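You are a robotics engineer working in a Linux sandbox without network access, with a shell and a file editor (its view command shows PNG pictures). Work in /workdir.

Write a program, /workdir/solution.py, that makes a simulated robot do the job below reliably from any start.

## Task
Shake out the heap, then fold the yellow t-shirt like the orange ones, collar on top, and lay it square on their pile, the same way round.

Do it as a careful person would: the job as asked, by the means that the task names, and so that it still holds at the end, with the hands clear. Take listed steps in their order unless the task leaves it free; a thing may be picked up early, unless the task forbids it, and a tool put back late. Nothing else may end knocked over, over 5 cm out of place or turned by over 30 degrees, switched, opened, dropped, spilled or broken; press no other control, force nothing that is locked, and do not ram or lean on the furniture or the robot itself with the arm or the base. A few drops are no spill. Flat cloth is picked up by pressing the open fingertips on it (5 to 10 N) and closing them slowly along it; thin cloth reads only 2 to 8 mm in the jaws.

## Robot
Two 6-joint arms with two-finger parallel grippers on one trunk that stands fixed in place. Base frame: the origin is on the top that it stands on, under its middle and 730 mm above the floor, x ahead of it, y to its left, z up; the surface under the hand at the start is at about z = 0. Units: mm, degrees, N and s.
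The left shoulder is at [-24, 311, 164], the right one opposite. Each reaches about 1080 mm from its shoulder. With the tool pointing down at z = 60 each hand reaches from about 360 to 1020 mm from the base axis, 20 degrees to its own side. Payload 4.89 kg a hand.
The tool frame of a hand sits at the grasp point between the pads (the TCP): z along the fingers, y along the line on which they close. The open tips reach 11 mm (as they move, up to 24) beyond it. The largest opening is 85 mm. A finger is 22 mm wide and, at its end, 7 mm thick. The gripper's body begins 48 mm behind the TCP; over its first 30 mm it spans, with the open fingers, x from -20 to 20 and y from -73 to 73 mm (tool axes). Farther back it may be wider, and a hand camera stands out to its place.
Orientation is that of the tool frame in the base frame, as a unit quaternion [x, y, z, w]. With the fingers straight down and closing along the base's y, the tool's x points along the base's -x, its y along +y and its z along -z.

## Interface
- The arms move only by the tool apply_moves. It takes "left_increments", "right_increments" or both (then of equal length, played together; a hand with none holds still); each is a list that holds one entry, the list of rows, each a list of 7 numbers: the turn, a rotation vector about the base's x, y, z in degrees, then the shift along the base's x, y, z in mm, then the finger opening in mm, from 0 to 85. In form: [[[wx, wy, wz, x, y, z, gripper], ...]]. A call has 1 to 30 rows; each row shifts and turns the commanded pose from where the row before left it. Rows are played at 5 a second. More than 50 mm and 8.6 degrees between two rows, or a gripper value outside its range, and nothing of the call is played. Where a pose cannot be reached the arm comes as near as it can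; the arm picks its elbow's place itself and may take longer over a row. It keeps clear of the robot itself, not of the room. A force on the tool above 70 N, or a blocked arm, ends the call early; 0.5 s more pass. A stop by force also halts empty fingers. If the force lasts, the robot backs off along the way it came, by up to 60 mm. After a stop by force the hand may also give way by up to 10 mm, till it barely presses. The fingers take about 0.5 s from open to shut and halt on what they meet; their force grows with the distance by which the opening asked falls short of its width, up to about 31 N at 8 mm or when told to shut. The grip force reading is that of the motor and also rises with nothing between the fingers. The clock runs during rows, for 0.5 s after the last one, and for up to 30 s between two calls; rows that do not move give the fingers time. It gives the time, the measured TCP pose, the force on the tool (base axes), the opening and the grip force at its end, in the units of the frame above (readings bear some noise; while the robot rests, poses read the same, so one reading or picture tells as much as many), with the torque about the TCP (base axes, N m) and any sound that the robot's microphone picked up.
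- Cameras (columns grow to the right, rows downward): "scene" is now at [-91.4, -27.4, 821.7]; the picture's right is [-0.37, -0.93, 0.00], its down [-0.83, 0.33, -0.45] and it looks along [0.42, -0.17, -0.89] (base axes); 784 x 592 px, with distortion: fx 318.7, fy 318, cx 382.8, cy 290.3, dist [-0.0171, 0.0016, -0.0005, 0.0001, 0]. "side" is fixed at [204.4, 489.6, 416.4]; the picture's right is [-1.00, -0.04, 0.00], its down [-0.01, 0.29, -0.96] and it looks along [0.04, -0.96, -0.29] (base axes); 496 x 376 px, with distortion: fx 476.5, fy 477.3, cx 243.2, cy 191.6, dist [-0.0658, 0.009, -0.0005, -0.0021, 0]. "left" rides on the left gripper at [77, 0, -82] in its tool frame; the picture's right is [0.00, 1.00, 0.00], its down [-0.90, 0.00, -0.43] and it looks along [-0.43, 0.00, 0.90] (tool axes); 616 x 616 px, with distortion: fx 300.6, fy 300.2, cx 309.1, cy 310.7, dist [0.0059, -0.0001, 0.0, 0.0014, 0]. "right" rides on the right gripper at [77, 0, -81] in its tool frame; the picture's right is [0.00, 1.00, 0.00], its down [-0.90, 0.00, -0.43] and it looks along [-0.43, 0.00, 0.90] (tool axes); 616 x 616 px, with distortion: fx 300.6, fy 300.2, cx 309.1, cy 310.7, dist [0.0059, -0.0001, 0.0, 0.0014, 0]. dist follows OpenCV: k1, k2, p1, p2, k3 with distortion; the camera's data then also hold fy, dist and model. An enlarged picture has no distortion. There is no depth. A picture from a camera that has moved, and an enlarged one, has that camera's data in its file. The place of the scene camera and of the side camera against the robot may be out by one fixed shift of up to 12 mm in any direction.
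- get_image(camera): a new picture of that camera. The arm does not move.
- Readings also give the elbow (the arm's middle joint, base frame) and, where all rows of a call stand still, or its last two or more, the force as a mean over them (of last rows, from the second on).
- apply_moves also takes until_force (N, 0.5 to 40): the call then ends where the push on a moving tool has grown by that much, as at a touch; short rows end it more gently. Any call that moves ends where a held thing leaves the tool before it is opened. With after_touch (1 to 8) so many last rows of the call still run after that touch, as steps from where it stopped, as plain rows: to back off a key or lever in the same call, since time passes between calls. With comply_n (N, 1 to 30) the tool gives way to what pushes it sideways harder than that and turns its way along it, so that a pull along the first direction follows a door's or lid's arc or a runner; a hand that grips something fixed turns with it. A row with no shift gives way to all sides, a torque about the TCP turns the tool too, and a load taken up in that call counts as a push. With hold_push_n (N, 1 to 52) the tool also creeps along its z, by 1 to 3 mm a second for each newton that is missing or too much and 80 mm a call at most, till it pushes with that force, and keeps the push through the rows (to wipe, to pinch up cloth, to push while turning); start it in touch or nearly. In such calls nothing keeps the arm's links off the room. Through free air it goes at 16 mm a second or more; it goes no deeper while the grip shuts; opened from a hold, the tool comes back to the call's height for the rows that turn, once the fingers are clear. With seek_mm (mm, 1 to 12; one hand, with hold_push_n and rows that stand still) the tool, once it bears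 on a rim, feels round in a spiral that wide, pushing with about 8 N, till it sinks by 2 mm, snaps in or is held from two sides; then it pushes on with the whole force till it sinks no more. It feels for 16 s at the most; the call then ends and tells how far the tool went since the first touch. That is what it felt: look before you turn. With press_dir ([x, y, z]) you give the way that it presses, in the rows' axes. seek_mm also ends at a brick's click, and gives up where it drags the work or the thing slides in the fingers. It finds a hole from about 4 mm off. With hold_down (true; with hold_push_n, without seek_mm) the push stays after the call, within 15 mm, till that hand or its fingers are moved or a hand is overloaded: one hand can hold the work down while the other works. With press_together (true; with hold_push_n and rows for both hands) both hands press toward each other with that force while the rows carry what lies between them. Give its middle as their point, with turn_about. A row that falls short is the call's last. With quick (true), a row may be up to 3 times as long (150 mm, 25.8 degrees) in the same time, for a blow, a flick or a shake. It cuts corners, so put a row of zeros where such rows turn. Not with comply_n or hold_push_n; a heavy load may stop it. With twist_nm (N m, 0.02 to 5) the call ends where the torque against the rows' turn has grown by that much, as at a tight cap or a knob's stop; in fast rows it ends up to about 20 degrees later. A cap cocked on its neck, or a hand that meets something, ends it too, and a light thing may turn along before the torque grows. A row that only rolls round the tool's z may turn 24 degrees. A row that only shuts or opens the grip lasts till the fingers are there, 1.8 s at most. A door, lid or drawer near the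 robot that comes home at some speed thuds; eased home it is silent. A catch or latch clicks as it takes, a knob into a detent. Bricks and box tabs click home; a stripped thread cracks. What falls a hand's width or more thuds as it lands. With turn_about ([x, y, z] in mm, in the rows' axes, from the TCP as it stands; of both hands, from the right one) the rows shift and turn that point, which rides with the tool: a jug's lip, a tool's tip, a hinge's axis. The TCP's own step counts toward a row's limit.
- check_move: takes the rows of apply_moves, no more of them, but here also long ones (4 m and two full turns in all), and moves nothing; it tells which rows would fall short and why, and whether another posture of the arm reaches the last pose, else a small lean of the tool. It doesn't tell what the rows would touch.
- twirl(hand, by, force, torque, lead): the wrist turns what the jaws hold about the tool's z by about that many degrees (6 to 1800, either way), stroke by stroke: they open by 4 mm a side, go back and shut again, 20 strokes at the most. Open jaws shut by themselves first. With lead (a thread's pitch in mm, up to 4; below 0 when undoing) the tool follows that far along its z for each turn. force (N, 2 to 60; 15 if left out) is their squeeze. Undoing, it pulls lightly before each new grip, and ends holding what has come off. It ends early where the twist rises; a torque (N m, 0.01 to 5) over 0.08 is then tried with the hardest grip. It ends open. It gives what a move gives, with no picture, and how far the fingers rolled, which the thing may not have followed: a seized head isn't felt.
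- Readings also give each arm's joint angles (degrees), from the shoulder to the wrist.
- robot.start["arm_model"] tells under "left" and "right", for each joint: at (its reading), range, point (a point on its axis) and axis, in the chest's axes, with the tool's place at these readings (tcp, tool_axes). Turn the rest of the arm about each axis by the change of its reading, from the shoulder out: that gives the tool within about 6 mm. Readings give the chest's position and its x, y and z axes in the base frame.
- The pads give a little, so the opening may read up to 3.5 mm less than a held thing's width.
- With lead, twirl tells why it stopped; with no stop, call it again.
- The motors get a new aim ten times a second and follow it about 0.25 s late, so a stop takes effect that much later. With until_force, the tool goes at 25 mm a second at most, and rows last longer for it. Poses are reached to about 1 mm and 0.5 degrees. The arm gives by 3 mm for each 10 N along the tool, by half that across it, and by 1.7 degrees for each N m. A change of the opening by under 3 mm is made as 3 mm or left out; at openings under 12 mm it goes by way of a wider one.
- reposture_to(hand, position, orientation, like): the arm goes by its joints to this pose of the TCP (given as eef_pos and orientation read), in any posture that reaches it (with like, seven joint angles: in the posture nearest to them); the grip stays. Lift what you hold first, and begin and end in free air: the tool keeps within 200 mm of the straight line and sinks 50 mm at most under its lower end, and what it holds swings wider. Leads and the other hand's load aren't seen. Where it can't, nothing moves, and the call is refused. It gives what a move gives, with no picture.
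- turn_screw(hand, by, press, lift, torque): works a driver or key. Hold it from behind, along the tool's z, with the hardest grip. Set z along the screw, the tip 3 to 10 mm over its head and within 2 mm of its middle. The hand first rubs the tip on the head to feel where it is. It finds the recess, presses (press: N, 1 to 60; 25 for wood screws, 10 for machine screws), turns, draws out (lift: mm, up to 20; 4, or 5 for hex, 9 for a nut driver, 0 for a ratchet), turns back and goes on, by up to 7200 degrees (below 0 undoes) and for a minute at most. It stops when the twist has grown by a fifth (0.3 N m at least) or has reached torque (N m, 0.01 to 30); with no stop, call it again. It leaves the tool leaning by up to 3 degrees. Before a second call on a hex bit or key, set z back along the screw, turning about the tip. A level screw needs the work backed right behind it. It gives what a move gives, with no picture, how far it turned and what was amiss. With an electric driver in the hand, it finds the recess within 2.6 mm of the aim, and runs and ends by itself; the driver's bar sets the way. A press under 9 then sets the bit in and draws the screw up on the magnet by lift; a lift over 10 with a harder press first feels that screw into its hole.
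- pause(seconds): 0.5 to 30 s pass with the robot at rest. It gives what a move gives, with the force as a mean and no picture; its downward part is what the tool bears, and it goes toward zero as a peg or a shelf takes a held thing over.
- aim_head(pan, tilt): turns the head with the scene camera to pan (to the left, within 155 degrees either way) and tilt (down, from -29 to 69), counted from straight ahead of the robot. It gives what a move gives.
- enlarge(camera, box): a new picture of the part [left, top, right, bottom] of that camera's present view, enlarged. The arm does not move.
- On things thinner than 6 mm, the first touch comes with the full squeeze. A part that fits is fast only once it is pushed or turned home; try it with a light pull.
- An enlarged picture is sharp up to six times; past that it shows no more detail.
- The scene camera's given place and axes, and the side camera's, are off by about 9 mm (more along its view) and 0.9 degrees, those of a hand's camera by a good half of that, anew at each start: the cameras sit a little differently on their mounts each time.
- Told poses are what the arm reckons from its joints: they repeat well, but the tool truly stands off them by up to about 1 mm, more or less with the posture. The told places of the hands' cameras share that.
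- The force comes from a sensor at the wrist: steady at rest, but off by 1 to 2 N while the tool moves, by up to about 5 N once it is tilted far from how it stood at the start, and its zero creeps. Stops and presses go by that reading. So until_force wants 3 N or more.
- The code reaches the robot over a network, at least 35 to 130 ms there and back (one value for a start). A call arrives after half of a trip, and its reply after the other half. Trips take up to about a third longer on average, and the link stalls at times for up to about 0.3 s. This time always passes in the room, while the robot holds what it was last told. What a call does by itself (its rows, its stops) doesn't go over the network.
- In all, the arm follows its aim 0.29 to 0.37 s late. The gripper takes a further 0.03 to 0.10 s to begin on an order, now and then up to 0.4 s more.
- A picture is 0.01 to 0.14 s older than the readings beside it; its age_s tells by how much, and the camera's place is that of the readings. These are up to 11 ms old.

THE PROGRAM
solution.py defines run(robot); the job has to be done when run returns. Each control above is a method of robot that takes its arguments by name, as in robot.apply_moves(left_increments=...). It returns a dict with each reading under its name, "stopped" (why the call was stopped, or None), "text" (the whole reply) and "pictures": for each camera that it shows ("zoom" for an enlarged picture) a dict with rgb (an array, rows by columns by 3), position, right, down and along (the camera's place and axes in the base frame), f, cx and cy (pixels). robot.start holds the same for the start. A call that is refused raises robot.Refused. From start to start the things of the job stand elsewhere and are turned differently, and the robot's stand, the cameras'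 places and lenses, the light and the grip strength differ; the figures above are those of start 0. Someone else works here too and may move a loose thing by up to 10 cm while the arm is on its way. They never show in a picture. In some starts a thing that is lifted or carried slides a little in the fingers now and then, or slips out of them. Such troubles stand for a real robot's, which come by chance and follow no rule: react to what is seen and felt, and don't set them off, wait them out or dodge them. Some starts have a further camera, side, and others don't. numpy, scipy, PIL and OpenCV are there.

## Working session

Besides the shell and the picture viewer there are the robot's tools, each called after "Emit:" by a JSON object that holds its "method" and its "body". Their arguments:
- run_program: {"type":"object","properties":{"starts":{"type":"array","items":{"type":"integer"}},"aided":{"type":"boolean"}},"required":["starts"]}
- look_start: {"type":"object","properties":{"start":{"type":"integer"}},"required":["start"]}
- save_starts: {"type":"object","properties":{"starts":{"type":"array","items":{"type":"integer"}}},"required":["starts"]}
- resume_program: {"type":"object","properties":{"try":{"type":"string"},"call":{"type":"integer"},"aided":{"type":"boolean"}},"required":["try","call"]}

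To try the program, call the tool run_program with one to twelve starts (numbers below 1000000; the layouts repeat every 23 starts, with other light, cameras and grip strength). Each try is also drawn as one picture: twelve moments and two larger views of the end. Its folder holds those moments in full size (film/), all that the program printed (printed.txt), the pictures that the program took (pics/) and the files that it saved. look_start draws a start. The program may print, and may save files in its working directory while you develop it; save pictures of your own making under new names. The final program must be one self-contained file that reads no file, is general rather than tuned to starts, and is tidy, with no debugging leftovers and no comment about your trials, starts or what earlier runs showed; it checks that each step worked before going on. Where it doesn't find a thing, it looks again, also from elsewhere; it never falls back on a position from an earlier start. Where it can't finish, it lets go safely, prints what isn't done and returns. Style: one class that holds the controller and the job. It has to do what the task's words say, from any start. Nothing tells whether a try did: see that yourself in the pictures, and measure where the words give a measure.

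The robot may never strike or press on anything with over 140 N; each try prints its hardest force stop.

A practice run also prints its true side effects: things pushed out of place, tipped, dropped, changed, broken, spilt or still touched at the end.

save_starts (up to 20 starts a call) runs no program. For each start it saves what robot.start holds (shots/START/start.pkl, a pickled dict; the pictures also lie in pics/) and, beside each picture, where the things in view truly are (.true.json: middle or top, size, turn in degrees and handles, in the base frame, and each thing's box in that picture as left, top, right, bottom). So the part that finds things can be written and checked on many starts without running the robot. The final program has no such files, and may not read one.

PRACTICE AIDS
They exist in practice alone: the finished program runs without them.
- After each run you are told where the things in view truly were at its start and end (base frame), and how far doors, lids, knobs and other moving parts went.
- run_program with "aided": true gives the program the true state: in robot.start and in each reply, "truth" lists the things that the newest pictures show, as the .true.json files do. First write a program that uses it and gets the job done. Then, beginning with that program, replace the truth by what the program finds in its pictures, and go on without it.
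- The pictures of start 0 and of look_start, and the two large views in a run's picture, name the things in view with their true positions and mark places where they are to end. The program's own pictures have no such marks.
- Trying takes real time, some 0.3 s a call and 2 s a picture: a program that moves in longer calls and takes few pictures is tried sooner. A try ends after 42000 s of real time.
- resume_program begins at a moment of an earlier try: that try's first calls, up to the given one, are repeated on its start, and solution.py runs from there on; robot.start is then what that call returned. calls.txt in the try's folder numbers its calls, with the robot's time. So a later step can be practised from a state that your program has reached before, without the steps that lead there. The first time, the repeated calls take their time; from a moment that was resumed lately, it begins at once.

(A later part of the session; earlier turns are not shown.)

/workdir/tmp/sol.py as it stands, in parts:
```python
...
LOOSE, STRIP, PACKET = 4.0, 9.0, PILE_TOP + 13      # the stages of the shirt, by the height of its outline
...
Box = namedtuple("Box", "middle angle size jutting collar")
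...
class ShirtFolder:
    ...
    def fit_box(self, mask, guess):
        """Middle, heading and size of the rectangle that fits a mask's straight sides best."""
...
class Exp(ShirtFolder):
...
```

```bash
cd /workdir; cat dev/w1.py; cat dev/runmock.py; wc -l dev/mock.py; cat dev/mock.py
```

```text
# ---- practice harness
import time, traceback, json
class Enough(Exception): pass
VARIANTS=[(32.,5.),(22.,12.),(22.,5.),(32.,12.)]
class Exp(ShirtFolder):
    n=0; packets=0
    def note(self,*a):
        with open('log.txt','a') as f: print(*[np.round(x,2).tolist() if isinstance(x,(np.ndarray,float,np.floating)) else x for x in a],file=f)
    def call(self,name,**k):
        t=time.time(); r=super().call(name,**k); self.n+=1
        o={a:b for a,b in k.items() if 'increments' not in a and a!='quick'}
        rows=[len(b[0]) for a,b in k.items() if 'increments' in a][:1]
        text=[l for l in r.get('text','').split('\n') if l and not l.startswith(('left','right','clock','chest','head pan','truth'))]
        self.note(f"#{self.n} t={r.get('clock')} real={time.time()-t:.0f} {name} {rows} {o}", 'STOP '+str(r['stopped']) if r.get('stopped') else '', ' | '.join(text)[:400] if name=='apply_moves' else '')
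        if name=='apply_moves':
            for h in HANDS:
                if h+'_increments' in k: self.note('     ',h,self.pose(h).round().astype(int).tolist(),'F',self.force(h),'gap',self.gap(h))
        if r.get('truth') and name=='get_image':
            self.note('   truth',json.dumps([{a:b for a,b in t.items() if a!='box'} for t in r['truth'] if 'shirt' in t['name']],separators=(',',':')))
        return r
    def pic(self,c): return self.call('get_image',camera=c)['pictures'][c]
    def views(self):
        self.pic('scene')
        if 'side' in self.robot.start['pictures']: self.pic('side')
    def match_pattern(self,shirt):
        m=super().match_pattern(shirt)
        if m: self.note('match',round(m['score']),m['frame'][0].round(),round(heading(m['frame'][1][1]),1))
        return m
    def side_hold(self,*a):
        h=super().side_hold(*a); self.note('hold',h and (h.on_line,h.way,round(h.grasps['left'].turn))); return h
    def pinch(self,grasps,*a,**k):
        self.note('pinch',{h:g.place.round().tolist() for h,g in grasps.items()}); super().pinch(grasps,*a,**k)
    def hang(self,m,h):
        r=super().hang(m,h); self.note('span',r)
        if h!=560: self.pic('scene')
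        return r
    def find_pile(self,p):
        r=super().find_pile(p); self.note('pile',*r); return r
    def find_walls(self,p):
        super().find_walls(p); self.note('walls',self.wall_x,self.wall_y)
    def measure(self,*a):
        b=super().measure(*a); self.note('box',*(b or [None])); return b
    def is_neat(self,s):
        ok=bool(super().is_neat(s)); self.note('neat',ok); return ok
    def align_camera(self,h,p):
        super().align_camera(h,p); self.note('camera',h,self.camera_error[h])
    def shake_and_string_out(self):
        if self.state['clock']>285: raise Enough()
        r=super().shake_and_string_out(); self.note('trailing',*r); return r
    def shake_out(self,*a):
        if self.state['clock']>250: raise Enough()
        self.note('== shake_out',self.state['clock']); super().shake_out(*a)
    def spread(self,*a):
        if self.state['clock']>305: raise Enough()
        self.note('== spread',self.state['clock']); super().spread(*a)
    def unfold(self,*a):
        if self.state['clock']>280: raise Enough()
        self.note('== unfold',self.state['clock']); super().unfold(*a)
    def fold_sides(self,*a):
        self.note('== fold_sides',self.state['clock']); super().fold_sides(*a)
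    def stack(self,strip):
        global WAIST_INSET, INWARD
        k=int(round(10*self.robot.start['right_eef_pos'][0]))
        WAIST_INSET,INWARD=VARIANTS[(k+self.packets)%4]; self.packets+=1
        self.note('== stack',self.state['clock'],WAIST_INSET,INWARD); super().stack(strip)
    def waist_grasps(self,path):
        g=super().waist_grasps(path); self.note('waist',[int(g[h].tilts[0]) for h in HANDS]); return g
    def carry(self,path,tilts=None):
        super().carry(path,tilts)
        if tilts:
            self.views()
            if len(path)>3:
                for inward in (17-INWARD,INWARD):
                    with contextlib.suppress(NoWay):
                        super().carry([path[-1]._replace(inward=inward,rows=3)],tilts); self.note('inward',inward); self.pic('scene')
    def check_pile(self):
        self.note('== check_pile',self.state['clock'])
        try:
            poses={h:self.pose(h) for h in HANDS}; middle,angle,_=self.pile
            self.move(**{h:self.withdrawal(h) for h in HANDS}); self.note('before pat'); self.views()
            routes={}
            for h,p in poses.items():
                lean=p[4:6]; low=62+14*math.sin(math.radians(np.linalg.norm(lean))); routes[h]=[]
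                for across in (45,80):
                    xy=middle+[-100,SIDE[h]*across]@turned(angle) if across>60 else p[:2]-8*direction(angle)
                    routes[h]+=[stop(xy,105,grip=14,wish=lean),stop(z=low,wish=lean,speed=150),stop(z=low,wish=lean),stop(z=105,wish=lean)]
            self.move(**routes); self.note('after pat'); self.views()
        except Trouble as t: self.note('PAT TROUBLE',t)
        super().check_pile(); self.note('accepted')
        if self.state['clock']<225: raise Trouble('FORCED redo')
    def set_down(self):
        self.note('== set_down',self.state['clock']); self.pic('scene'); super().set_down()
def run(robot):
    f=Exp(robot)
    try:
        f.run(); print('end',f.state['clock'])
    except Enough: print('cap',f.state['clock'])
    except Exception as e:
        f.note(traceback.format_exc()); print('FAIL',f.state.get('clock'),repr(e)[:100])
import sys,os,importlib.util,time
sys.path[:0]=['/workdir/dev','/workdir/tmp']
from mock import Mock
spec=importlib.util.spec_from_file_location('sol',sys.argv[1]); m=importlib.util.module_from_spec(spec); spec.loader.exec_module(m)
for a in sys.argv[2:]:
    s,_,seed=a.partition(':'); out=f'/workdir/tmp/mock{s}'; r=Mock(int(s),out,seed=int(seed or 0)); os.chdir(out)
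    if os.path.exists('log.txt'): os.remove('log.txt')
    t=time.time(); print(a,end=' '); m.run(r); print('   real',round(time.time()-t),'clock',round(r.clock))
167 dev/mock.py
"""Rough local stand-in for the robot: PBD single-sheet cloth, flat-shaded pictures. Only for catching bugs."""
import numpy as np, cv2, pickle, json, time, os, math
from scipy.spatial.transform import Rotation as Rot
import sys; sys.path.insert(0,'/workdir/tmp')
from geo import project, ray
HALF=[(0,0),(168,0),(175,286),(216,266),(279,352),(220,400),(156,436),(74,468),(60,481),(0,471)]
POLY=np.array(HALF+[(-a,b) for a,b in HALF[::-1][1:-1]],np.float32)
class Refused(Exception): pass
class Cloth:
    def __init__(s,h=22.):
        from scipy.spatial import Delaunay
        pts=[]
        for a,b in zip(POLY,np.roll(POLY,-1,0)):
            n=max(1,round(np.linalg.norm(b-a)/h)); pts+=[a+(b-a)*i/n for i in range(n)]
        for j,v in enumerate(np.arange(0,500,h*.866)):
            for u in np.arange(-300,300,h)+h/2*(j%2):
                if cv2.pointPolygonTest(POLY,(float(u),float(v)),True)>h*.55: pts.append((u,v))
        s.uv=np.array(pts,float); T=Delaunay(s.uv).simplices
        ar=lambda t:(s.uv[t[1]]-s.uv[t[0]])[0]*(s.uv[t[2]]-s.uv[t[0]])[1]-(s.uv[t[1]]-s.uv[t[0]])[1]*(s.uv[t[2]]-s.uv[t[0]])[0]
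        s.T=np.array([t if ar(t)>0 else t[::-1] for t in T if cv2.pointPolygonTest(POLY,tuple(map(float,s.uv[t].mean(0))),True)>1])
        E={}
        for t in s.T:
            for i in range(3): E.setdefault(tuple(sorted((t[i],t[(i+1)%3]))),[]).append(t[(i+2)%3])
        s.E=np.array(list(E)); s.L=np.linalg.norm(s.uv[s.E[:,0]]-s.uv[s.E[:,1]],axis=1)
        import scipy.sparse as sp
        n=len(s.uv); m=len(s.E)
        s.D=sp.csr_matrix((np.r_[np.ones(m),-np.ones(m)],(np.r_[np.arange(m),np.arange(m)],np.r_[s.E[:,0],s.E[:,1]])),shape=(m,n))
        r=[];c=[];v=[];k=0
        for e,o in E.items():
            if len(o)==2:
                ids=[*e,*o]; w=np.linalg.svd(np.vstack([s.uv[ids].T-s.uv[ids].mean(0)[:,None],np.ones(4)]))[2][-1]
                r+=[k]*4;c+=ids;v+=list(w);k+=1
        B=sp.csr_matrix((v,(r,c)),shape=(k,n)); s.K=(B.T@B).tocsr()
        s.mu=0.7; s.damp=0.975; s.dt=1/100; s.ks=60.; s.kb=0.25; s.pins={}; s.fac={}
        s.key=[int(np.argmin(np.linalg.norm(s.uv-p,axis=1))) for p in [(-168,0),(168,0),(-279,352),(279,352),(0,471)]]
        s.layer=np.zeros(n); s.t=0
    def solver(s,ids):
        import scipy.sparse as sp, scipy.sparse.linalg as sl
        k=tuple(ids)
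        if k not in s.fac:
            d=np.ones(len(s.uv)); d[list(ids)]+=300
            s.fac={k:sl.splu((sp.diags(d)+s.ks*s.D.T@s.D+s.kb*s.K).tocsc())}
        return s.fac[k]
    def step(s,targets,floor,wx,wy):
        s.t+=s.dt; x0=s.x; s.v*=s.damp; s.v[:,2]-=9810*s.dt
        y=x0+s.v*s.dt; ids=[i for h in s.pins for i in s.pins[h][0]]; S=s.solver(ids); x=y.copy(); f=floor(x0)+2
        ext=np.zeros_like(x) if not hasattr(s,'ext') else s.ext
        for it in range(6):
            d=s.D@x; d*=(s.L/np.maximum(np.linalg.norm(d,axis=1),1e-6))[:,None]
            rhs=y+s.ks*(s.D.T@d)+ext
            for h,(I,off) in s.pins.items(): rhs[I]+=300*(targets[h]+off)
            x=S.solve(rhs)
            ext[:,2]=np.maximum(ext[:,2]+(f-x[:,2]),0)
            t=ext[:,:2]-(x-x0)[:,:2]; n=np.linalg.norm(t,axis=1); ext[:,:2]=t*np.minimum(1,s.mu*ext[:,2]/np.maximum(n,1e-9))[:,None]
        s.ext=ext; x[:,0]=np.minimum(x[:,0],wx-2); x[:,1]=np.maximum(x[:,1],wy+2); x[:,2]=np.maximum(x[:,2],f-3)
        s.v=(x-x0)/s.dt; s.x=x; up=x[:,2]>f+12; s.layer[up]=s.t
class Mock:
    Refused=Refused
    def __init__(s,start,out=None,aided=True,seed=0,slips=()):
        s.out=out; s.aided=aided; s.n=0; s.rng=np.random.default_rng(seed+start); s.slips=list(slips)
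        if out: os.makedirs(out,exist_ok=True); os.system(f'rm -f {out}/*.png')
        s.start=pickle.load(open(f'/workdir/shots/{start}/start.pkl','rb')); st=s.start
        s.L=json.load(open('/workdir/dev/layouts.json'))[str(start%23)]
        s.wx,s.wy=s.L['wall']; s.p={};s.R={};s.g={};s.mount={}; s.clock=0.
        for h in('left','right'):
            s.p[h]=np.array(st[h+'_eef_pos']); s.R[h]=Rot.from_quat(st[h+'_orientation']).as_matrix(); s.g[h]=85.
            c=st['pictures'][h]; s.mount[h]={k:s.R[h].T@(c[k]-(s.p[h] if k=='position' else 0)) for k in('position','right','down','along')}
        c=s.c=Cloth(); hc=np.array(s.L['heap']); a=s.rng.uniform(0,6.28)
        q=(c.uv-[0,235])@np.array([[np.cos(a),np.sin(a)],[-np.sin(a),np.cos(a)]])
        c.x=np.c_[q*0.38+hc,45+40*np.sin(q[:,0]/22)*np.cos(q[:,1]/25)]; c.v=np.zeros_like(c.x); s.asleep=True; s.rest=0
        s.F={h:np.zeros(3) for h in s.p}
        if aided: s.start['truth']=s.truth()
    def floor(s,x):
        px,py,a=s.L['pile']; a=np.radians(a); d=x[:,:2]-[px,py]; u=d@[np.cos(a),np.sin(a)]; v=d@[-np.sin(a),np.cos(a)]
        return 47*np.clip(np.minimum(135-abs(u),120-abs(v))/14,0,1)
    def truth(s):
        c=s.c; k=c.x[c.key].round().tolist(); px,py,a=s.L['pile']
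        return [dict(name='yellow t-shirt',centre=c.x.mean(0).round().tolist(),own_corners=k[:4],neck=k[4],lies_open=0.5),dict(name='folded orange t-shirt',centre=[px,py,37],yaw=a-90,size=[215,244,21])]
    def tip(s,h): return s.p[h]+24*s.R[h][:,2]
    def read(s,stopped=None):
        r=dict(stopped=stopped,text='',clock=round(s.clock,1),pictures={})
        for h in s.p:
            r[h+'_eef_pos']=s.p[h].round(1).tolist(); r[h+'_orientation']=Rot.from_matrix(s.R[h]).as_quat().round(3).tolist(); r[h+'_force']=s.F[h].tolist()
            r[h+'_finger_gap']=max(s.g[h],3.5) if h in s.c.pins else s.g[h]; r[h+'_grasp_force']=20. if s.g[h]<1 else 0.
        return r
    def sim(s,T,a=None):
        c=s.c; b={h:s.tip(h) for h in s.p}; a=a or b; n=round(T/c.dt); s.clock+=T
        if c.pins: s.asleep=False; s.rest=0
        if s.asleep: return
        for i in range(n): c.step({h:a[h]+(b[h]-a[h])*(i+1)/n for h in b},s.floor,s.wx,s.wy)
        s.rest+=T
        if s.rest>1.2: s.asleep=True; c.v*=0
    def apply_moves(s,left_increments=None,right_increments=None,quick=False,until_force=None,hold_push_n=None,press_dir=None,**kw):
        rows={h:np.array(r[0],float) for h,r in(('left',left_increments),('right',right_increments)) if r is not None}
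        n={len(r) for r in rows.values()}; k=3 if quick else 1
        assert len(n)==1 and 1<=max(n)<=30 and not(quick and hold_push_n)
        for r in rows.values():
            assert np.isfinite(r).all()
            if np.linalg.norm(r[:,:3],axis=1).max()>8.6*k or np.linalg.norm(r[:,3:6],axis=1).max()>50*k or r[:,6].min()<0 or r[:,6].max()>85: raise Refused('row too long')
        stopped=None; c=s.c
        for i in range(max(n)):
            a={h:s.tip(h) for h in s.p}; T=0.2
            for h,r in rows.items():
                s.p[h]=s.p[h]+r[i,3:6]; R=Rot.from_rotvec(r[i,:3],degrees=True).as_matrix(); s.R[h]=R@s.R[h]
                if h in c.pins: c.pins[h]=(c.pins[h][0],c.pins[h][1]@R.T)
                if hold_push_n: s.p[h][2]-=np.clip(s.tip(h)[2]-s.floor(s.tip(h)[None])[0]-2,0,4)
                if until_force: T=max(T,np.linalg.norm(r[i,3:6])/25)
                if r[i,6]<1 and s.g[h]>=1:
                    t=s.tip(h); d=c.x-t; I=np.where((np.hypot(d[:,0],d[:,1])<21)&(d[:,2]>-(25 if t[2]<100 else 10))&(d[:,2]<60))[0]
                    if len(I): c.pins[h]=(I,d[I]*[1,1,0])
                if r[i,6]>8: c.pins.pop(h,None)
                if not r[i,:6].any() and r[i,6]!=s.g[h]: T=0.5
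                s.g[h]=r[i,6]
            s.sim(T,a)
            if s.slips and s.clock>s.slips[0] and c.pins and c.x[:,2].max()>150:
                s.slips.pop(0); c.pins.pop(list(c.pins)[0]); stopped='the held thing left the tool'; break
            if until_force and len(c.pins)==2:
                (I,o),(J,p)=c.pins['left'],c.pins['right']
                if (np.linalg.norm(c.x[I][:,None]-c.x[J],axis=-1)-np.linalg.norm(c.uv[I][:,None]-c.uv[J],axis=-1)).max()>4: stopped='touch'; break
        s.sim(0.5); s.n+=1
        return s.read(stopped)
    def pause(s,seconds): s.sim(seconds); s.n+=1; return s.read()
    def aim_head(s,pan,tilt): s.sim(1.); s.n+=1; return s.read()
    def check_move(s,**k): return s.read()
    def render(s,cam):
        p=dict(s.start['pictures'][cam])
        if cam in s.p:
            for k,v in s.mount[cam].items(): p[k]=s.R[cam]@v+(s.p[cam] if k=='position' else 0)
        H,W=p['rgb'].shape[:2]; im=np.zeros((H,W,3),np.uint8); im[:]=(150,130,100)
        def poly(P,col,sub=1):
            P=np.array(P,float)
            if sub>1: P=np.vstack([a+(b-a)*np.arange(sub)[:,None]/sub for a,b in zip(P,np.roll(P,-1,0))])
            q=P-p['position']; z=q@p['along']; P=P[z>0.35*np.linalg.norm(q,axis=1)]
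            if len(P)>2: cv2.fillPoly(im,[(project(p,P)*8).astype(np.int32)],col,shift=3)
        for i in range(8):
            for j in range(12):
                x0,y0=s.wx-93.75*i,s.wy+100*j; poly([(x0,y0,0),(x0-94,y0,0),(x0-94,y0+100,0),(x0,y0+100,0)],(125,92,72))
        px,py,a=s.L['pile']; a=np.radians(a); M=np.array([[np.cos(a),np.sin(a)],[-np.sin(a),np.cos(a)]])
        def pp(P,z,col): poly(np.c_[np.array(P)@M+[px,py],np.full(len(P),z)],col,6)
        box=lambda a,b:[(a,b),(a,-b),(-a,-b),(-a,b)]; circ=lambda x,y,r:[(x+r*np.cos(t),y+r*np.sin(t)) for t in np.arange(0,6.28,.4)]
        pp(box(150,125),6,(215,215,215))
        for z in(10,20,30,40): pp(box(115,103),z,(205,125,78))
        pp(circ(-10,0,30),45,(240,238,235)); pp([(-20,0),(-90,55),(-90,-55)],45,(85,112,90))
        for z,r in((0,125),(60,90),(110,40)): poly([(*q,z) for q in circ(s.wx-148,s.wy+993,r)],(70,90,130))
        c=s.c; X=c.x[c.T]; nrm=np.cross(X[:,1]-X[:,0],X[:,2]-X[:,0]); front=((p['position']-X[:,0])*nrm).sum(1)>0
        fl=s.floor(c.x); order=np.argsort(np.maximum((c.x[:,2]-fl)[c.T].mean(1),12)*1e3+c.layer[c.T].mean(1))
        U=(project(p,c.x)*8).astype(np.int32); ok=((c.x-p['position'])@p['along']>30)[c.T].all(1); m=c.uv[c.T].mean(1)
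        for t in order:
            if not ok[t]: continue
            col=(190,160,72)
            if front[t]:
                if np.hypot(m[t,0],m[t,1]-338)<30: col=(240,238,235)
                elif 267<m[t,1]<335-abs(m[t,0])*1.15: col=(85,112,90)
            cv2.fillConvexPoly(im,U[c.T[t]],col,shift=3)
        for h in s.p:
            for k in np.arange(8,260,14):
                for side in(-1,1):
                    q=s.tip(h)-s.R[h][:,2]*(k+(10 if s.g[h]>70 else 0))+s.R[h][:,1]*side*((s.g[h]/2+5) if k<90 else 15); z=(q-p['position'])@p['along']
                    if z>45: cv2.circle(im,tuple(project(p,q).astype(int).tolist()),int(p['f']*(9 if k<100 else 30)/z),(35,34,33),-1)
        p['rgb']=np.clip(im+s.rng.normal(0,2,im.shape),0,255).astype(np.uint8); return p
    def get_image(s,camera):
        p=s.render(camera); s.n+=1; s.clock+=0.1; r=s.read(); r['pictures']={camera:p}
        if s.aided: r['truth']=s.truth()
        if s.out: cv2.imwrite(f'{s.out}/{s.n:03d}_{camera}.png',p['rgb'][:,:,::-1])
        return r
    def enlarge(s,camera,box):
        r=s.get_image(camera); r['pictures']={'zoom':r['pictures'][camera]}; return r
```

```bash
cd /workdir; cat dev/final.py dev/w1.py > tmp/sol.py; cat > tmp/force.py <<'E'

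_n=Exp.is_neat
Exp.is_neat=lambda self,s:(_n(self,s) or True)
_m=Exp.measure
def _meas(self,shirt,guess):
    b=_m(self,shirt,guess)
    if b is None and self.stage==STRIP:
        mid,ang,size=self.fit_box(shirt.mask,guess); b=Box(mid,ang,np.array([460.,195.]),np.zeros(2),0.)
    return b
Exp.measure=_meas
E
cat tmp/sol.py tmp/force.py > tmp/solm.py
(timeout 500 python3 dev/runmock.py tmp/solm.py 2 5 > tmp/m_a.txt 2>&1 &) ; timeout 500 python3 dev/runmock.py tmp/solm.py 1 9 > tmp/m_b.txt 2>&1; sleep 20; cat tmp/m_a.txt tmp/m_b.txt; for s in 1 2 5 9; do echo $s; grep -E "==|PAT|pat|inward|accepted|Error" tmp/mock$s/log.txt | tr '\n' ';'; echo; done
```

```text
2 Going on from a fresh look: the shirt does not lie square on the pile.
Going on from a fresh look: the shirt stays tangled.
cap 274.6
   real 24 clock 275
5 Going on from a fresh look: the shirt does not lie square on the pile.
cap 285.1
   real 27 clock 285
1 Going on from a fresh look: the right hand holds no cloth.
Going on from a fresh look: the right hand holds no cloth.
cap 276.5
   real 25 clock 276
9 Going on from a fresh look: the shirt does not lie square on the pile.
cap 265.9
   real 24 clock 266
1
== shake_out 12.4;== set_down 18.0;== shake_out 21.4;== set_down 40.7;== shake_out 43.7;== spread 60.1;== spread 75.0;== spread 89.7;== shake_out 98.8;== spread 116.1;== shake_out 126.0;== spread 143.7;== shake_out 153.8;== spread 184.1;== shake_out 193.2;== spread 210.0;== spread 225.5;== spread 239.8;== spread 253.5;== spread 267.4;
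2
== shake_out 12.4;== spread 43.3;== spread 58.4;== shake_out 68.9;== spread 86.0;== shake_out 95.7;== spread 113.4;== spread 128.7;== fold_sides 145.0;== stack 154.8 32.0 12.0;inward 5.0;inward 12.0;== check_pile 171.9;before pat;after pat;== set_down 179.7;== shake_out 180.7;== set_down 272.4;
5
== shake_out 12.2;== spread 42.9;== shake_out 52.8;== spread 70.1;== spread 85.2;== spread 101.1;== spread 116.6;== spread 131.7;== shake_out 141.8;== spread 159.1;== spread 174.8;== shake_out 184.5;== spread 200.7;== spread 216.4;== spread 233.5;== fold_sides 249.4;== stack 259.2 32.0 12.0;inward 5.0;inward 12.0;== check_pile 276.3;before pat;after pat;== set_down 284.1;
9
== shake_out 12.2;== spread 29.9;== spread 45.4;== shake_out 57.1;== spread 88.0;== spread 103.5;== fold_sides 119.6;== stack 129.4 32.0 12.0;inward 5.0;inward 12.0;== check_pile 146.3;before pat;after pat;== set_down 154.3;== shake_out 155.3;== spread 192.2;== spread 207.3;== spread 223.6;== spread 239.3;== spread 255.0;
```

```bash
cd /workdir; cp tmp/sol.py solution.py
```

```text
(no output)
```

Emit:
{"method": "run_program", "body": {"starts": [12033,1013,47,50,2050,5071,6085,52,54,63,64,66], "aided": true}}

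```text
start 12033: the program ran to its end; ended at 299 s after 126 calls; force stops 0; side effects: none; picture: runs/024_start12033/film.png
truly, at the start (base frame, mm): yellow t-shirt middle [113.0, -169.0, 35.0], its own corners (two of the hem, then the upper outer ends) [[109.0, -250.0, 2.0], [90.0, -174.0, 1.0], [211.0, -152.0, 1.0], [40.0, -230.0, 3.0]], the middle of its top edge [166.0, -78.0, 2.0], 17% lying open
truly, at the end (base frame, mm): yellow t-shirt middle [315.0, -177.0, 7.0], its own corners (two of the hem, then the upper outer ends) [[344.0, 75.0, 2.0], [294.0, 71.0, 2.0], [376.0, -306.0, 5.0], [254.0, -299.0, 1.0]], the middle of its top edge [295.0, -389.0, 4.0], 50% lying open; folded orange t-shirt middle [75.0, 197.0, 37.0], turned -91.0 degrees; folded orange t-shirt middle [73.0, 187.0, 16.0], turned -94.0 degrees
Going on from a fresh look: FORCED redo.
cap 298.6

start 1013: the program ran to its end; ended at 226 s after 99 calls; force stops 0; side effects: none; picture: runs/024_start1013/film.png
truly, at the start (base frame, mm): yellow t-shirt middle [113.0, -169.0, 35.0], its own corners (two of the hem, then the upper outer ends) [[109.0, -250.0, 2.0], [90.0, -174.0, 1.0], [211.0, -152.0, 1.0], [40.0, -230.0, 3.0]], the middle of its top edge [166.0, -78.0, 2.0], 17% lying open; blue shorts middle [352.0, 283.0, 33.0], its own corners (two of the hem, then the upper outer ends) [[404.0, 274.0, 1.0], [399.0, 391.0, 1.0], [291.0, 406.0, 3.0], [264.0, 256.0, 3.0]], the middle of its top edge [335.0, 361.0, 1.0], 18% lying open
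truly, at the end (base frame, mm): yellow t-shirt middle [58.0, 186.0, 61.0], its own corners (two of the hem, then the upper outer ends) [[167.0, 199.0, 56.0], [168.0, 94.0, 61.0], [108.0, 191.0, 57.0], [121.0, 161.0, 65.0]], the middle of its top edge [178.0, 164.0, 56.0], 27% lying open; folded orange t-shirt middle [68.0, 198.0, 37.0], turned -92.0 degrees; folded orange t-shirt middle [66.0, 188.0, 16.0], turned -95.0 degrees
end 226.0

start 47: the program ran to its end; ended at 358 s after 152 calls; force stops 0; side effects: none; picture: runs/024_start47/film.png
truly, at the start (base frame, mm): yellow t-shirt middle [113.0, -169.0, 35.0], its own corners (two of the hem, then the upper outer ends) [[108.0, -250.0, 2.0], [90.0, -174.0, 1.0], [211.0, -152.0, 1.0], [40.0, -230.0, 3.0]], the middle of its top edge [166.0, -78.0, 2.0], 17% lying open; blue shorts middle [352.0, 283.0, 33.0], its own corners (two of the hem, then the upper outer ends) [[404.0, 274.0, 1.0], [399.0, 391.0, 1.0], [291.0, 405.0, 3.0], [264.0, 256.0, 3.0]], the middle of its top edge [336.0, 361.0, 1.0], 18% lying open
truly, at the end (base frame, mm): yellow t-shirt middle [61.0, 186.0, 60.0], its own corners (two of the hem, then the upper outer ends) [[176.0, 230.0, 51.0], [157.0, 119.0, 58.0], [138.0, 182.0, 58.0], [115.0, 137.0, 58.0]], the middle of its top edge [183.0, 181.0, 49.0], 29% lying open; folded orange t-shirt middle [69.0, 198.0, 37.0], turned -92.0 degrees; folded orange t-shirt middle [66.0, 188.0, 16.0], turned -95.0 degrees
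end 358.1

start 50: the program ran to its end; ended at 275 s after 113 calls; force stops 0; side effects: none; picture: runs/024_start50/film.png
truly, at the start (base frame, mm): yellow t-shirt middle [113.0, -169.0, 35.0], its own corners (two of the hem, then the upper outer ends) [[109.0, -250.0, 2.0], [90.0, -174.0, 1.0], [211.0, -152.0, 1.0], [40.0, -230.0, 3.0]], the middle of its top edge [166.0, -78.0, 2.0], 17% lying open; blue shorts middle [352.0, 283.0, 33.0], its own corners (two of the hem, then the upper outer ends) [[404.0, 274.0, 1.0], [399.0, 391.0, 1.0], [291.0, 406.0, 3.0], [264.0, 256.0, 3.0]], the middle of its top edge [335.0, 361.0, 1.0], 18% lying open
truly, at the end (base frame, mm): yellow t-shirt middle [360.0, -215.0, 14.0], its own corners (two of the hem, then the upper outer ends) [[192.0, -19.0, 5.0], [454.0, -20.0, 2.0], [494.0, -272.0, 1.0], [249.0, -270.0, 1.0]], the middle of its top edge [405.0, -315.0, 8.0], 52% lying open; folded orange t-shirt middle [75.0, 197.0, 37.0], turned -91.0 degrees; folded orange t-shirt middle [73.0, 187.0, 16.0], turned -94.0 degrees
cap 274.8

start 2050: the program ran to its end; ended at 308 s after 130 calls; force stops 0; side effects: child tee is still touched; picture: runs/024_start2050/film.png
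truly, at the start (base frame, mm): yellow t-shirt middle [263.0, -119.0, 35.0], its own corners (two of the hem, then the upper outer ends) [[259.0, -200.0, 2.0], [240.0, -124.0, 1.0], [361.0, -102.0, 1.0], [190.0, -180.0, 3.0]], the middle of its top edge [316.0, -28.0, 2.0], 17% lying open
truly, at the end (base frame, mm): yellow t-shirt middle [505.0, -154.0, 6.0], its own corners (two of the hem, then the upper outer ends) [[415.0, -205.0, 12.0], [615.0, -424.0, 11.0], [300.0, -241.0, 10.0], [594.0, 119.0, 23.0]], the middle of its top edge [384.0, -10.0, 7.0], 62% lying open; folded orange t-shirt middle [230.0, 181.0, 16.0], turned -92.0 degrees; laundry board middle [231.0, 183.0, 3.0], turned -91.0 degrees; folded orange t-shirt middle [232.0, 190.0, 37.0], turned -90.0 degrees
Going on from a fresh look: the shirt does not lie square on the pile.
cap 308.3

start 5071: the program ran to its end; ended at 280 s after 121 calls; force stops 0; side effects: none; picture: runs/024_start5071/film.png
truly, at the start (base frame, mm): yellow t-shirt middle [233.0, -187.0, 35.0], its own corners (two of the hem, then the upper outer ends) [[238.0, -106.0, 2.0], [256.0, -182.0, 1.0], [135.0, -204.0, 1.0], [306.0, -126.0, 3.0]], the middle of its top edge [180.0, -278.0, 2.0], 17% lying open; blue shorts middle [452.0, 283.0, 33.0], its own corners (two of the hem, then the upper outer ends) [[504.0, 274.0, 1.0], [499.0, 391.0, 1.0], [391.0, 406.0, 3.0], [364.0, 256.0, 3.0]], the middle of its top edge [435.0, 361.0, 1.0], 18% lying open
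truly, at the end (base frame, mm): yellow t-shirt middle [133.0, 209.0, 61.0], its own corners (two of the hem, then the upper outer ends) [[232.0, 277.0, 66.0], [245.0, 151.0, 56.0], [180.0, 261.0, 72.0], [199.0, 255.0, 56.0]], the middle of its top edge [254.0, 191.0, 52.0], 28% lying open; folded orange t-shirt middle [140.0, 208.0, 37.0], turned -86.0 degrees; folded orange t-shirt middle [141.0, 202.0, 16.0], turned -89.0 degrees
Going on from a fresh look: the shirt on the pile is not folded neatly.
cap 279.5

start 6085: the program ran to its end; ended at 348 s after 164 calls; force stops 0; side effects: none; picture: runs/024_start6085/film.png
truly, at the start (base frame, mm): yellow t-shirt middle [233.0, -87.0, 35.0], its own corners (two of the hem, then the upper outer ends) [[238.0, -6.0, 2.0], [256.0, -82.0, 1.0], [135.0, -104.0, 1.0], [306.0, -26.0, 3.0]], the middle of its top edge [180.0, -178.0, 2.0], 17% lying open
truly, at the end (base frame, mm): yellow t-shirt middle [137.0, 210.0, 61.0], its own corners (two of the hem, then the upper outer ends) [[241.0, 304.0, 57.0], [250.0, 162.0, 56.0], [187.0, 261.0, 56.0], [191.0, 178.0, 67.0]], the middle of its top edge [251.0, 222.0, 52.0], 27% lying open; folded orange t-shirt middle [147.0, 211.0, 37.0], turned -86.0 degrees; folded orange t-shirt middle [148.0, 206.0, 16.0], turned -88.0 degrees
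Going on from a fresh look: FORCED redo.
end 348.2

start 52: the program ran to its end; ended at 308 s after 136 calls; force stops 0; side effects: child tee is still touched; picture: runs/024_start52/film.png
truly, at the start (base frame, mm): yellow t-shirt middle [283.0, -137.0, 35.0], its own corners (two of the hem, then the upper outer ends) [[288.0, -56.0, 2.0], [306.0, -132.0, 1.0], [185.0, -153.0, 1.0], [356.0, -76.0, 3.0]], the middle of its top edge [230.0, -228.0, 2.0], 17% lying open; folded orange t-shirt middle [193.0, 220.0, 37.0], turned -90.0 degrees
truly, at the end (base frame, mm): yellow t-shirt middle [363.0, -205.0, 7.0], its own corners (two of the hem, then the upper outer ends) [[435.0, 52.0, 21.0], [200.0, 21.0, 9.0], [276.0, -351.0, 11.0], [480.0, -275.0, 1.0]], the middle of its top edge [389.0, -413.0, 2.0], 73% lying open; folded orange t-shirt middle [193.0, 220.0, 37.0], turned -90.0 degrees; laundry board middle [192.0, 214.0, 3.0], turned -91.0 degrees; folded orange t-shirt middle [191.0, 212.0, 16.0], turned -92.0 degrees; blue shorts middle [502.0, 333.0, 33.0], its own corners (two of the hem, then the upper outer ends) [[554.0, 324.0, 1.0], [549.0, 441.0, 1.0], [441.0, 456.0, 3.0], [414.0, 306.0, 3.0]], the middle of its top edge [485.0, 411.0, 1.0], 18% lying open
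Going on from a fresh look: FORCED redo.
cap 307.5

start 54: the program ran to its end; ended at 319 s after 154 calls; force stops 0; side effects: none; picture: runs/024_start54/film.png
truly, at the start (base frame, mm): yellow t-shirt middle [263.0, -119.0, 35.0], its own corners (two of the hem, then the upper outer ends) [[259.0, -200.0, 2.0], [240.0, -124.0, 1.0], [361.0, -102.0, 1.0], [190.0, -180.0, 3.0]], the middle of its top edge [316.0, -28.0, 2.0], 17% lying open
truly, at the end (base frame, mm): yellow t-shirt middle [220.0, 209.0, 59.0], its own corners (two of the hem, then the upper outer ends) [[344.0, 280.0, 60.0], [323.0, 162.0, 58.0], [268.0, 232.0, 58.0], [269.0, 177.0, 61.0]], the middle of its top edge [337.0, 197.0, 57.0], 28% lying open; folded orange t-shirt middle [230.0, 216.0, 37.0], turned -94.0 degrees; folded orange t-shirt middle [227.0, 204.0, 16.0], turned -97.0 degrees
Going on from a fresh look: the shirt does not lie square on the pile.
end 319.2

start 63: the program ran to its end; ended at 277 s after 138 calls; force stops 0; side effects: none; picture: runs/024_start63/film.png
truly, at the start (base frame, mm): yellow t-shirt middle [263.0, -119.0, 35.0], its own corners (two of the hem, then the upper outer ends) [[259.0, -200.0, 2.0], [240.0, -124.0, 1.0], [361.0, -102.0, 1.0], [190.0, -180.0, 3.0]], the middle of its top edge [316.0, -28.0, 2.0], 17% lying open; folded orange t-shirt middle [236.0, 183.0, 37.0], turned -96.0 degrees; folded orange t-shirt middle [233.0, 170.0, 16.0], turned -99.0 degrees; laundry board middle [234.0, 177.0, 3.0], turned -97.0 degrees
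truly, at the end (base frame, mm): yellow t-shirt middle [236.0, 186.0, 60.0], its own corners (two of the hem, then the upper outer ends) [[360.0, 233.0, 51.0], [330.0, 129.0, 58.0], [296.0, 200.0, 61.0], [282.0, 157.0, 53.0]], the middle of its top edge [360.0, 172.0, 48.0], 28% lying open; folded orange t-shirt middle [236.0, 183.0, 37.0], turned -96.0 degrees; folded orange t-shirt middle [233.0, 170.0, 16.0], turned -99.0 degrees
Going on from a fresh look: FORCED redo.
end 277.3

start 64: the program ran to its end; ended at 265 s after 116 calls; force stops 0; side effects: none; picture: runs/024_start64/film.png
truly, at the start (base frame, mm): yellow t-shirt middle [213.0, -169.0, 35.0], its own corners (two of the hem, then the upper outer ends) [[209.0, -250.0, 2.0], [190.0, -174.0, 1.0], [311.0, -152.0, 1.0], [140.0, -230.0, 3.0]], the middle of its top edge [266.0, -78.0, 2.0], 17% lying open; blue shorts middle [452.0, 283.0, 33.0], its own corners (two of the hem, then the upper outer ends) [[504.0, 274.0, 1.0], [499.0, 391.0, 1.0], [391.0, 406.0, 3.0], [364.0, 256.0, 3.0]], the middle of its top edge [435.0, 361.0, 1.0], 18% lying open
truly, at the end (base frame, mm): yellow t-shirt middle [480.0, -270.0, 9.0], its own corners (two of the hem, then the upper outer ends) [[534.0, 33.0, 3.0], [314.0, -151.0, 13.0], [443.0, -443.0, 1.0], [347.0, -210.0, 2.0]], the middle of its top edge [486.0, -452.0, 2.0], 43% lying open; folded orange t-shirt middle [135.0, 210.0, 37.0], turned -93.0 degrees; folded orange t-shirt middle [133.0, 199.0, 16.0], turned -96.0 degrees
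Going on from a fresh look: FORCED redo.
cap 265.1

start 66: the program ran to its end; ended at 350 s after 160 calls; force stops 0; side effects: none; picture: runs/024_start66/film.png
truly, at the start (base frame, mm): yellow t-shirt middle [263.0, -119.0, 35.0], its own corners (two of the hem, then the upper outer ends) [[259.0, -200.0, 2.0], [240.0, -124.0, 1.0], [361.0, -102.0, 1.0], [190.0, -180.0, 3.0]], the middle of its top edge [316.0, -28.0, 2.0], 17% lying open; folded orange t-shirt middle [218.0, 207.0, 37.0], turned -86.0 degrees; blue shorts middle [502.0, 333.0, 33.0], its own corners (two of the hem, then the upper outer ends) [[554.0, 324.0, 1.0], [549.0, 441.0, 1.0], [441.0, 456.0, 3.0], [414.0, 306.0, 3.0]], the middle of its top edge [485.0, 411.0, 1.0], 18% lying open; folded orange t-shirt middle [219.0, 201.0, 16.0], turned -89.0 degrees; laundry board middle [217.0, 200.0, 3.0], turned -87.0 degrees
truly, at the end (base frame, mm): yellow t-shirt middle [211.0, 209.0, 59.0], its own corners (two of the hem, then the upper outer ends) [[322.0, 272.0, 56.0], [323.0, 185.0, 56.0], [262.0, 230.0, 53.0], [266.0, 163.0, 65.0]], the middle of its top edge [329.0, 222.0, 52.0], 28% lying open; folded orange t-shirt middle [218.0, 207.0, 37.0], turned -86.0 degrees; folded orange t-shirt middle [219.0, 201.0, 16.0], turned -89.0 degrees
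Going on from a fresh look: the shirt does not lie square on the pile.
end 349.8
```

```bash
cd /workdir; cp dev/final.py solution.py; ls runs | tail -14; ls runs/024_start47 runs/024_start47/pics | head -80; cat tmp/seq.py
```

```text
022_start8066
022_start9012
024_start1013
024_start12033
024_start2050
024_start47
024_start50
024_start5071
024_start52
024_start54
024_start6085
024_start63
024_start64
024_start66
runs/024_start47:
calls.txt
film
film.png
log.txt
pics
printed.txt
solution.py

runs/024_start47/pics:
000_left.json
000_left.png
000_right.json
000_right.png
000_scene.json
000_scene.png
000_side.json
000_side.png
003_left.json
003_left.png
004_right.json
004_right.png
007_left.json
007_left.png
009_left.json
009_left.png
011_right.json
011_right.png
014_right.json
014_right.png
016_left.json
016_left.png
017_right.json
017_right.png
024_left.json
024_left.png
033_left.json
033_left.png
041_left.json
041_left.png
050_left.json
050_left.png
058_scene.json
058_scene.png
062_left.json
062_left.png
063_right.json
063_right.png
071_scene.json
071_scene.png
074_left.json
074_left.png
075_right.json
075_right.png
083_left.json
083_left.png
091_scene.json
091_scene.png
094_left.json
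094_left.png
095_right.json
095_right.png
104_left.json
104_left.png
111_scene.json
111_scene.png
114_left.json
114_left.png
115_right.json
115_right.png
121_left.json
121_left.png
129_left.json
129_left.png
135_scene.json
135_scene.png
138_left.json
138_left.png
139_right.json
139_right.png
import sys,glob,re,json,numpy as np
for d in sorted(glob.glob('runs/019_*')+glob.glob('runs/021_*')):
    out=[];t=0
    for l in open(d+'/log.txt'):
        m=re.match(r'#\d+ t=([\d.]+)',l)
        if m: t=float(m.group(1))
        if l.startswith('trailing'): out.append('L%d'%float(l.split()[-1]))
        elif l.startswith('span'): out.append('s%d'%float(l.split()[-1]))
        elif l.startswith('match'): out.append('m%s'%l.split()[1])
        elif l.startswith('== '): out.append('|%s@%d'%(l.split()[1][:7],t))
        elif l.lower().startswith('trouble'): out.append('!'+l.strip()[8:40])
    s=int(d.split('start')[1])
    print(d[5:],'lay',s%23,' '.join(out),'END',t)
```

```bash
cd /workdir; sed -e "s#glob.glob('runs/019_\*')+glob.glob('runs/021_\*')#glob.glob('runs/%s_*'%sys.argv[1])#" tmp/seq.py > tmp/seqr.py; python3 tmp/seqr.py 024; for d in runs/024_*; do echo $d; grep -E "^== (stack|check|unfold)|^waist|^box|^neat|accepted|PAT|^pile" $d/log.txt | awk '!(/^pile/) {print "   "$0}' | cut -c1-170; done
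```

```text
024_start1013 lay 1 m211 |shake_o@16 L301 L413 L502 |spread@90 s548 m576 |shake_o@102 L517 |spread@129 s549 m461 |spread@157 s413 m633 |fold_si@181 s465 |stack@193 |check_p@217 END 226.0
024_start12033 lay 4 m195 |shake_o@17 L501 |spread@49 s526 m483 |shake_o@63 L524 |spread@96 s566 m759 |spread@133 s373 m731 |fold_si@159 s461 |stack@170 |check_p@195 |set_dow@205 m371 |shake_o@206 L478 |spread@239 s502 m496 |spread@263 s410 m771 |fold_si@286 s461 END 298.6
024_start2050 lay 3 m220 |shake_o@16 L377 L483 |spread@68 s527 m462 |shake_o@81 L500 |spread@112 s527 m595 |spread@139 s406 m1148 |fold_si@164 s449 |stack@175 |check_p@195 |set_dow@204 m461 |shake_o@206 L466 |spread@236 s512 m372 |shake_o@249 L527 |spread@281 s580 m823 END 308.3
024_start47 lay 1 m214 |shake_o@15 L200 L347 L407 L460 |spread@100 s481 m531 |spread@124 s353 m673 |shake_o@136 L492 |spread@169 s519 m228 |shake_o@181 L520 |spread@217 s568 m188 |shake_o@231 L462 L491 |spread@272 s565 m572 |spread@296 s341 m644 |fold_si@318 s453 |stack@330 |check_p@350 END 358.1
024_start50 lay 4 m191 |shake_o@16 L333 L490 |spread@65 s533 m485 |spread@88 s359 m679 |shake_o@99 L480 |spread@130 s527 m542 |spread@154 s412 m645 |shake_o@165 L477 |spread@193 s527 m507 |shake_o@205 L506 |spread@238 s550 m450 |spread@262 s235 m375 END 274.8
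024_start5071 lay 11 m249 |shake_o@15 L465 |spread@41 s491 m301 |shake_o@53 L363 L447 L486 |spread@129 s544 m905 |spread@155 s371 m1145 |fold_si@178 s459 |unfold@190 |spread@203 s462 m904 |fold_si@229 s459 |stack@242 |check_p@269 |set_dow@278 m440 END 279.5
024_start52 lay 6 m234 |shake_o@13 L336 L504 |spread@56 s555 m1135 |spread@82 s383 m1023 |spread@107 s370 m943 |fold_si@131 s445 |stack@142 |check_p@167 |set_dow@176 m446 |shake_o@178 L465 |spread@210 s510 m322 |shake_o@223 L552 |spread@253 s586 m862 |spread@281 s385 m811 END 307.5
024_start54 lay 8 m248 |shake_o@15 L401 L483 |spread@57 s522 m535 |spread@83 s407 m1319 |fold_si@107 s461 |stack@118 |check_p@142 |set_dow@150 m471 |shake_o@151 L476 |spread@182 s512 m336 |shake_o@195 L509 |spread@221 s569 m764 |spread@248 s394 m903 |fold_si@275 s458 |stack@287 |check_p@310 END 319.2
024_start6085 lay 13 m231 |shake_o@14 L275 L486 |spread@61 s523 m682 |spread@88 s382 m927 |spread@114 s398 m1182 |fold_si@139 s464 |stack@152 |check_p@172 |set_dow@180 m421 |shake_o@181 L476 |spread@211 s489 m334 |shake_o@223 L495 |spread@255 s544 m749 |spread@281 s385 m899 |fold_si@306 s462 |stack@319 |check_p@340 END 348.2
024_start63 lay 17 m246 |shake_o@13 L381 L483 |spread@58 s528 m433 |spread@84 s394 m1061 |fold_si@108 s444 |stack@119 |check_p@143 |set_dow@151 m471 |shake_o@152 L486 |spread@185 s523 m612 |spread@210 s403 m926 |fold_si@233 s443 |stack@245 |check_p@268 END 277.3
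024_start64 lay 18 m249 |shake_o@14 L449 L413 L408 L430 L500 |spread@120 s582 m998 |spread@146 s404 m932 |fold_si@172 s451 |stack@183 |check_p@209 |set_dow@218 m453 |shake_o@219 L473 |spread@251 s509 m290 END 265.1
024_start66 lay 20 m236 |shake_o@15 L360 L410 L464 |spread@74 s512 m765 |spread@101 s384 m775 |fold_si@127 s453 |stack@142 |check_p@162 |set_dow@171 m395 |shake_o@172 L476 |spread@206 s518 m346 |shake_o@220 L520 |spread@251 s566 m769 |spread@279 s404 m749 |fold_si@308 s442 |stack@320 |check_p@341 END 349.8
runs/024_start1013
   box [307.99, -151.5] -89.0 [480.05, 190.16] [9.52, 5.87] 1.69
   neat True
   == stack 193.7 22.0 12.0
   waist [-15, 15]
   == check_pile 217.9
   box [61.46, 184.74] -6.81 [232.56, 211.29] [9.31, 6.52] 10.16
   accepted
runs/024_start12033
   box [308.67, -157.88] -88.0 [477.62, 190.03] [13.59, 10.19] 0.37
   neat True
   == stack 170.8 32.0 5.0
   waist [-10, 15]
   == check_pile 195.8
   box [67.7, 189.09] -3.93 [229.3, 210.47] [7.7, 11.92] 3.25
   accepted
   box [320.76, -154.62] -92.0 [479.06, 190.93] [12.45, 5.64] 16.0
   neat False
runs/024_start2050
   box [419.67, -219.43] -87.0 [477.13, 186.44] [11.24, 7.5] 0.7
   neat True
   == stack 175.8 32.0 5.0
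   waist [-5, 15]
   == check_pile 195.7
   box [224.39, 185.87] 1.64 [233.02, 220.08] [15.39, 14.4] 6.55
runs/024_start47
   box [323.89, -148.88] -92.0 [485.15, 186.84] [11.06, 6.19] 6.05
   neat True
   == stack 330.1 32.0 5.0
   waist [-10, 20]
   == check_pile 350.1
   box [64.68, 189.37] -5.39 [235.67, 213.62] [8.9, 10.14] 4.54
   accepted
runs/024_start50
runs/024_start5071
   box [388.52, -189.07] -89.5 [477.44, 205.08] [16.57, 3.76] 17.71
   neat False
   == unfold 190.7
   box [381.8, -186.64] -91.0 [484.31, 201.62] [12.53, 7.46] 11.39
   neat True
   == stack 242.2 32.0 5.0
   waist [-10, 15]
   == check_pile 269.5
   box [137.18, 206.11] 1.32 [235.55, 209.63] [13.7, 12.61] 24.07
runs/024_start52
   box [418.15, -181.04] -87.5 [468.53, 191.38] [15.14, 2.94] 1.84
   neat True
   == stack 142.8 32.0 12.0
   waist [-15, 25]
   == check_pile 167.0
   box [186.86, 220.07] -1.33 [227.24, 212.08] [14.88, 13.83] 0.17
   accepted
runs/024_start54
   box [435.9, -195.05] -87.5 [480.58, 189.05] [12.94, 9.71] 6.1
   neat True
   == stack 118.9 32.0 5.0
   waist [-10, 20]
   == check_pile 142.2
   box [221.92, 207.2] -1.88 [228.43, 213.95] [13.93, 15.8] 5.07
   box [434.75, -201.83] -88.5 [478.86, 193.6] [13.37, 6.11] 2.7
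   neat True
   == stack 287.0 22.0 12.0
   waist [-15, 20]
   == check_pile 310.6
   box [223.54, 208.06] -3.7 [228.46, 216.78] [14.49, 11.0] 6.93
   accepted
runs/024_start6085
   box [380.51, -188.71] -91.5 [478.56, 179.09] [10.89, 12.44] 8.98
   neat True
   == stack 152.4 32.0 5.0
   waist [-5, 15]
   == check_pile 172.3
   box [132.39, 203.1] 2.85 [227.24, 190.2] [9.59, 6.13] 2.19
   accepted
   box [373.73, -187.42] -89.0 [479.84, 178.19] [11.74, 9.17] 2.92
   neat True
   == stack 319.3 22.0 12.0
   waist [-10, 15]
   == check_pile 340.1
   box [133.97, 208.22] 6.3 [226.22, 196.57] [9.44, 14.64] 4.55
   accepted
runs/024_start63
   box [420.55, -224.26] -87.5 [473.06, 182.07] [11.38, 6.39] 4.68
   neat True
   == stack 119.5 32.0 5.0
   waist [-5, 15]
   == check_pile 143.2
   box [243.31, 184.81] -6.43 [240.16, 209.04] [15.73, 7.75] 0.86
   accepted
   box [427.27, -219.54] -92.5 [472.08, 183.94] [11.21, 3.72] 2.55
   neat True
   == stack 245.0 22.0 12.0
   waist [-5, 15]
   == check_pile 268.6
   box [240.88, 186.99] -5.81 [242.55, 215.82] [12.38, 8.39] 2.53
   accepted
runs/024_start64
   box [380.7, -181.7] -91.0 [471.24, 187.43] [11.81, 3.25] 4.41
   neat True
   == stack 183.9 32.0 5.0
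   waist [-10, 20]
   == check_pile 209.6
   box [131.06, 206.88] -4.54 [234.3, 203.5] [14.27, 12.81] 5.7
   accepted
runs/024_start66
   box [419.93, -207.83] -88.0 [459.6, 180.26] [10.6, 5.45] 5.71
   neat True
   == stack 142.0 22.0 5.0
   waist [-10, 15]
   == check_pile 162.3
   box [211.02, 209.99] 0.25 [218.67, 216.0] [13.46, 12.4] 9.49
   box [414.87, -202.21] -87.5 [462.52, 187.98] [10.86, 5.29] 8.6
   neat True
   == stack 320.6 32.0 12.0
   waist [-10, 20]
   == check_pile 341.0
   box [213.44, 208.52] 4.18 [227.52, 202.05] [13.39, 11.15] 2.44
   accepted
```

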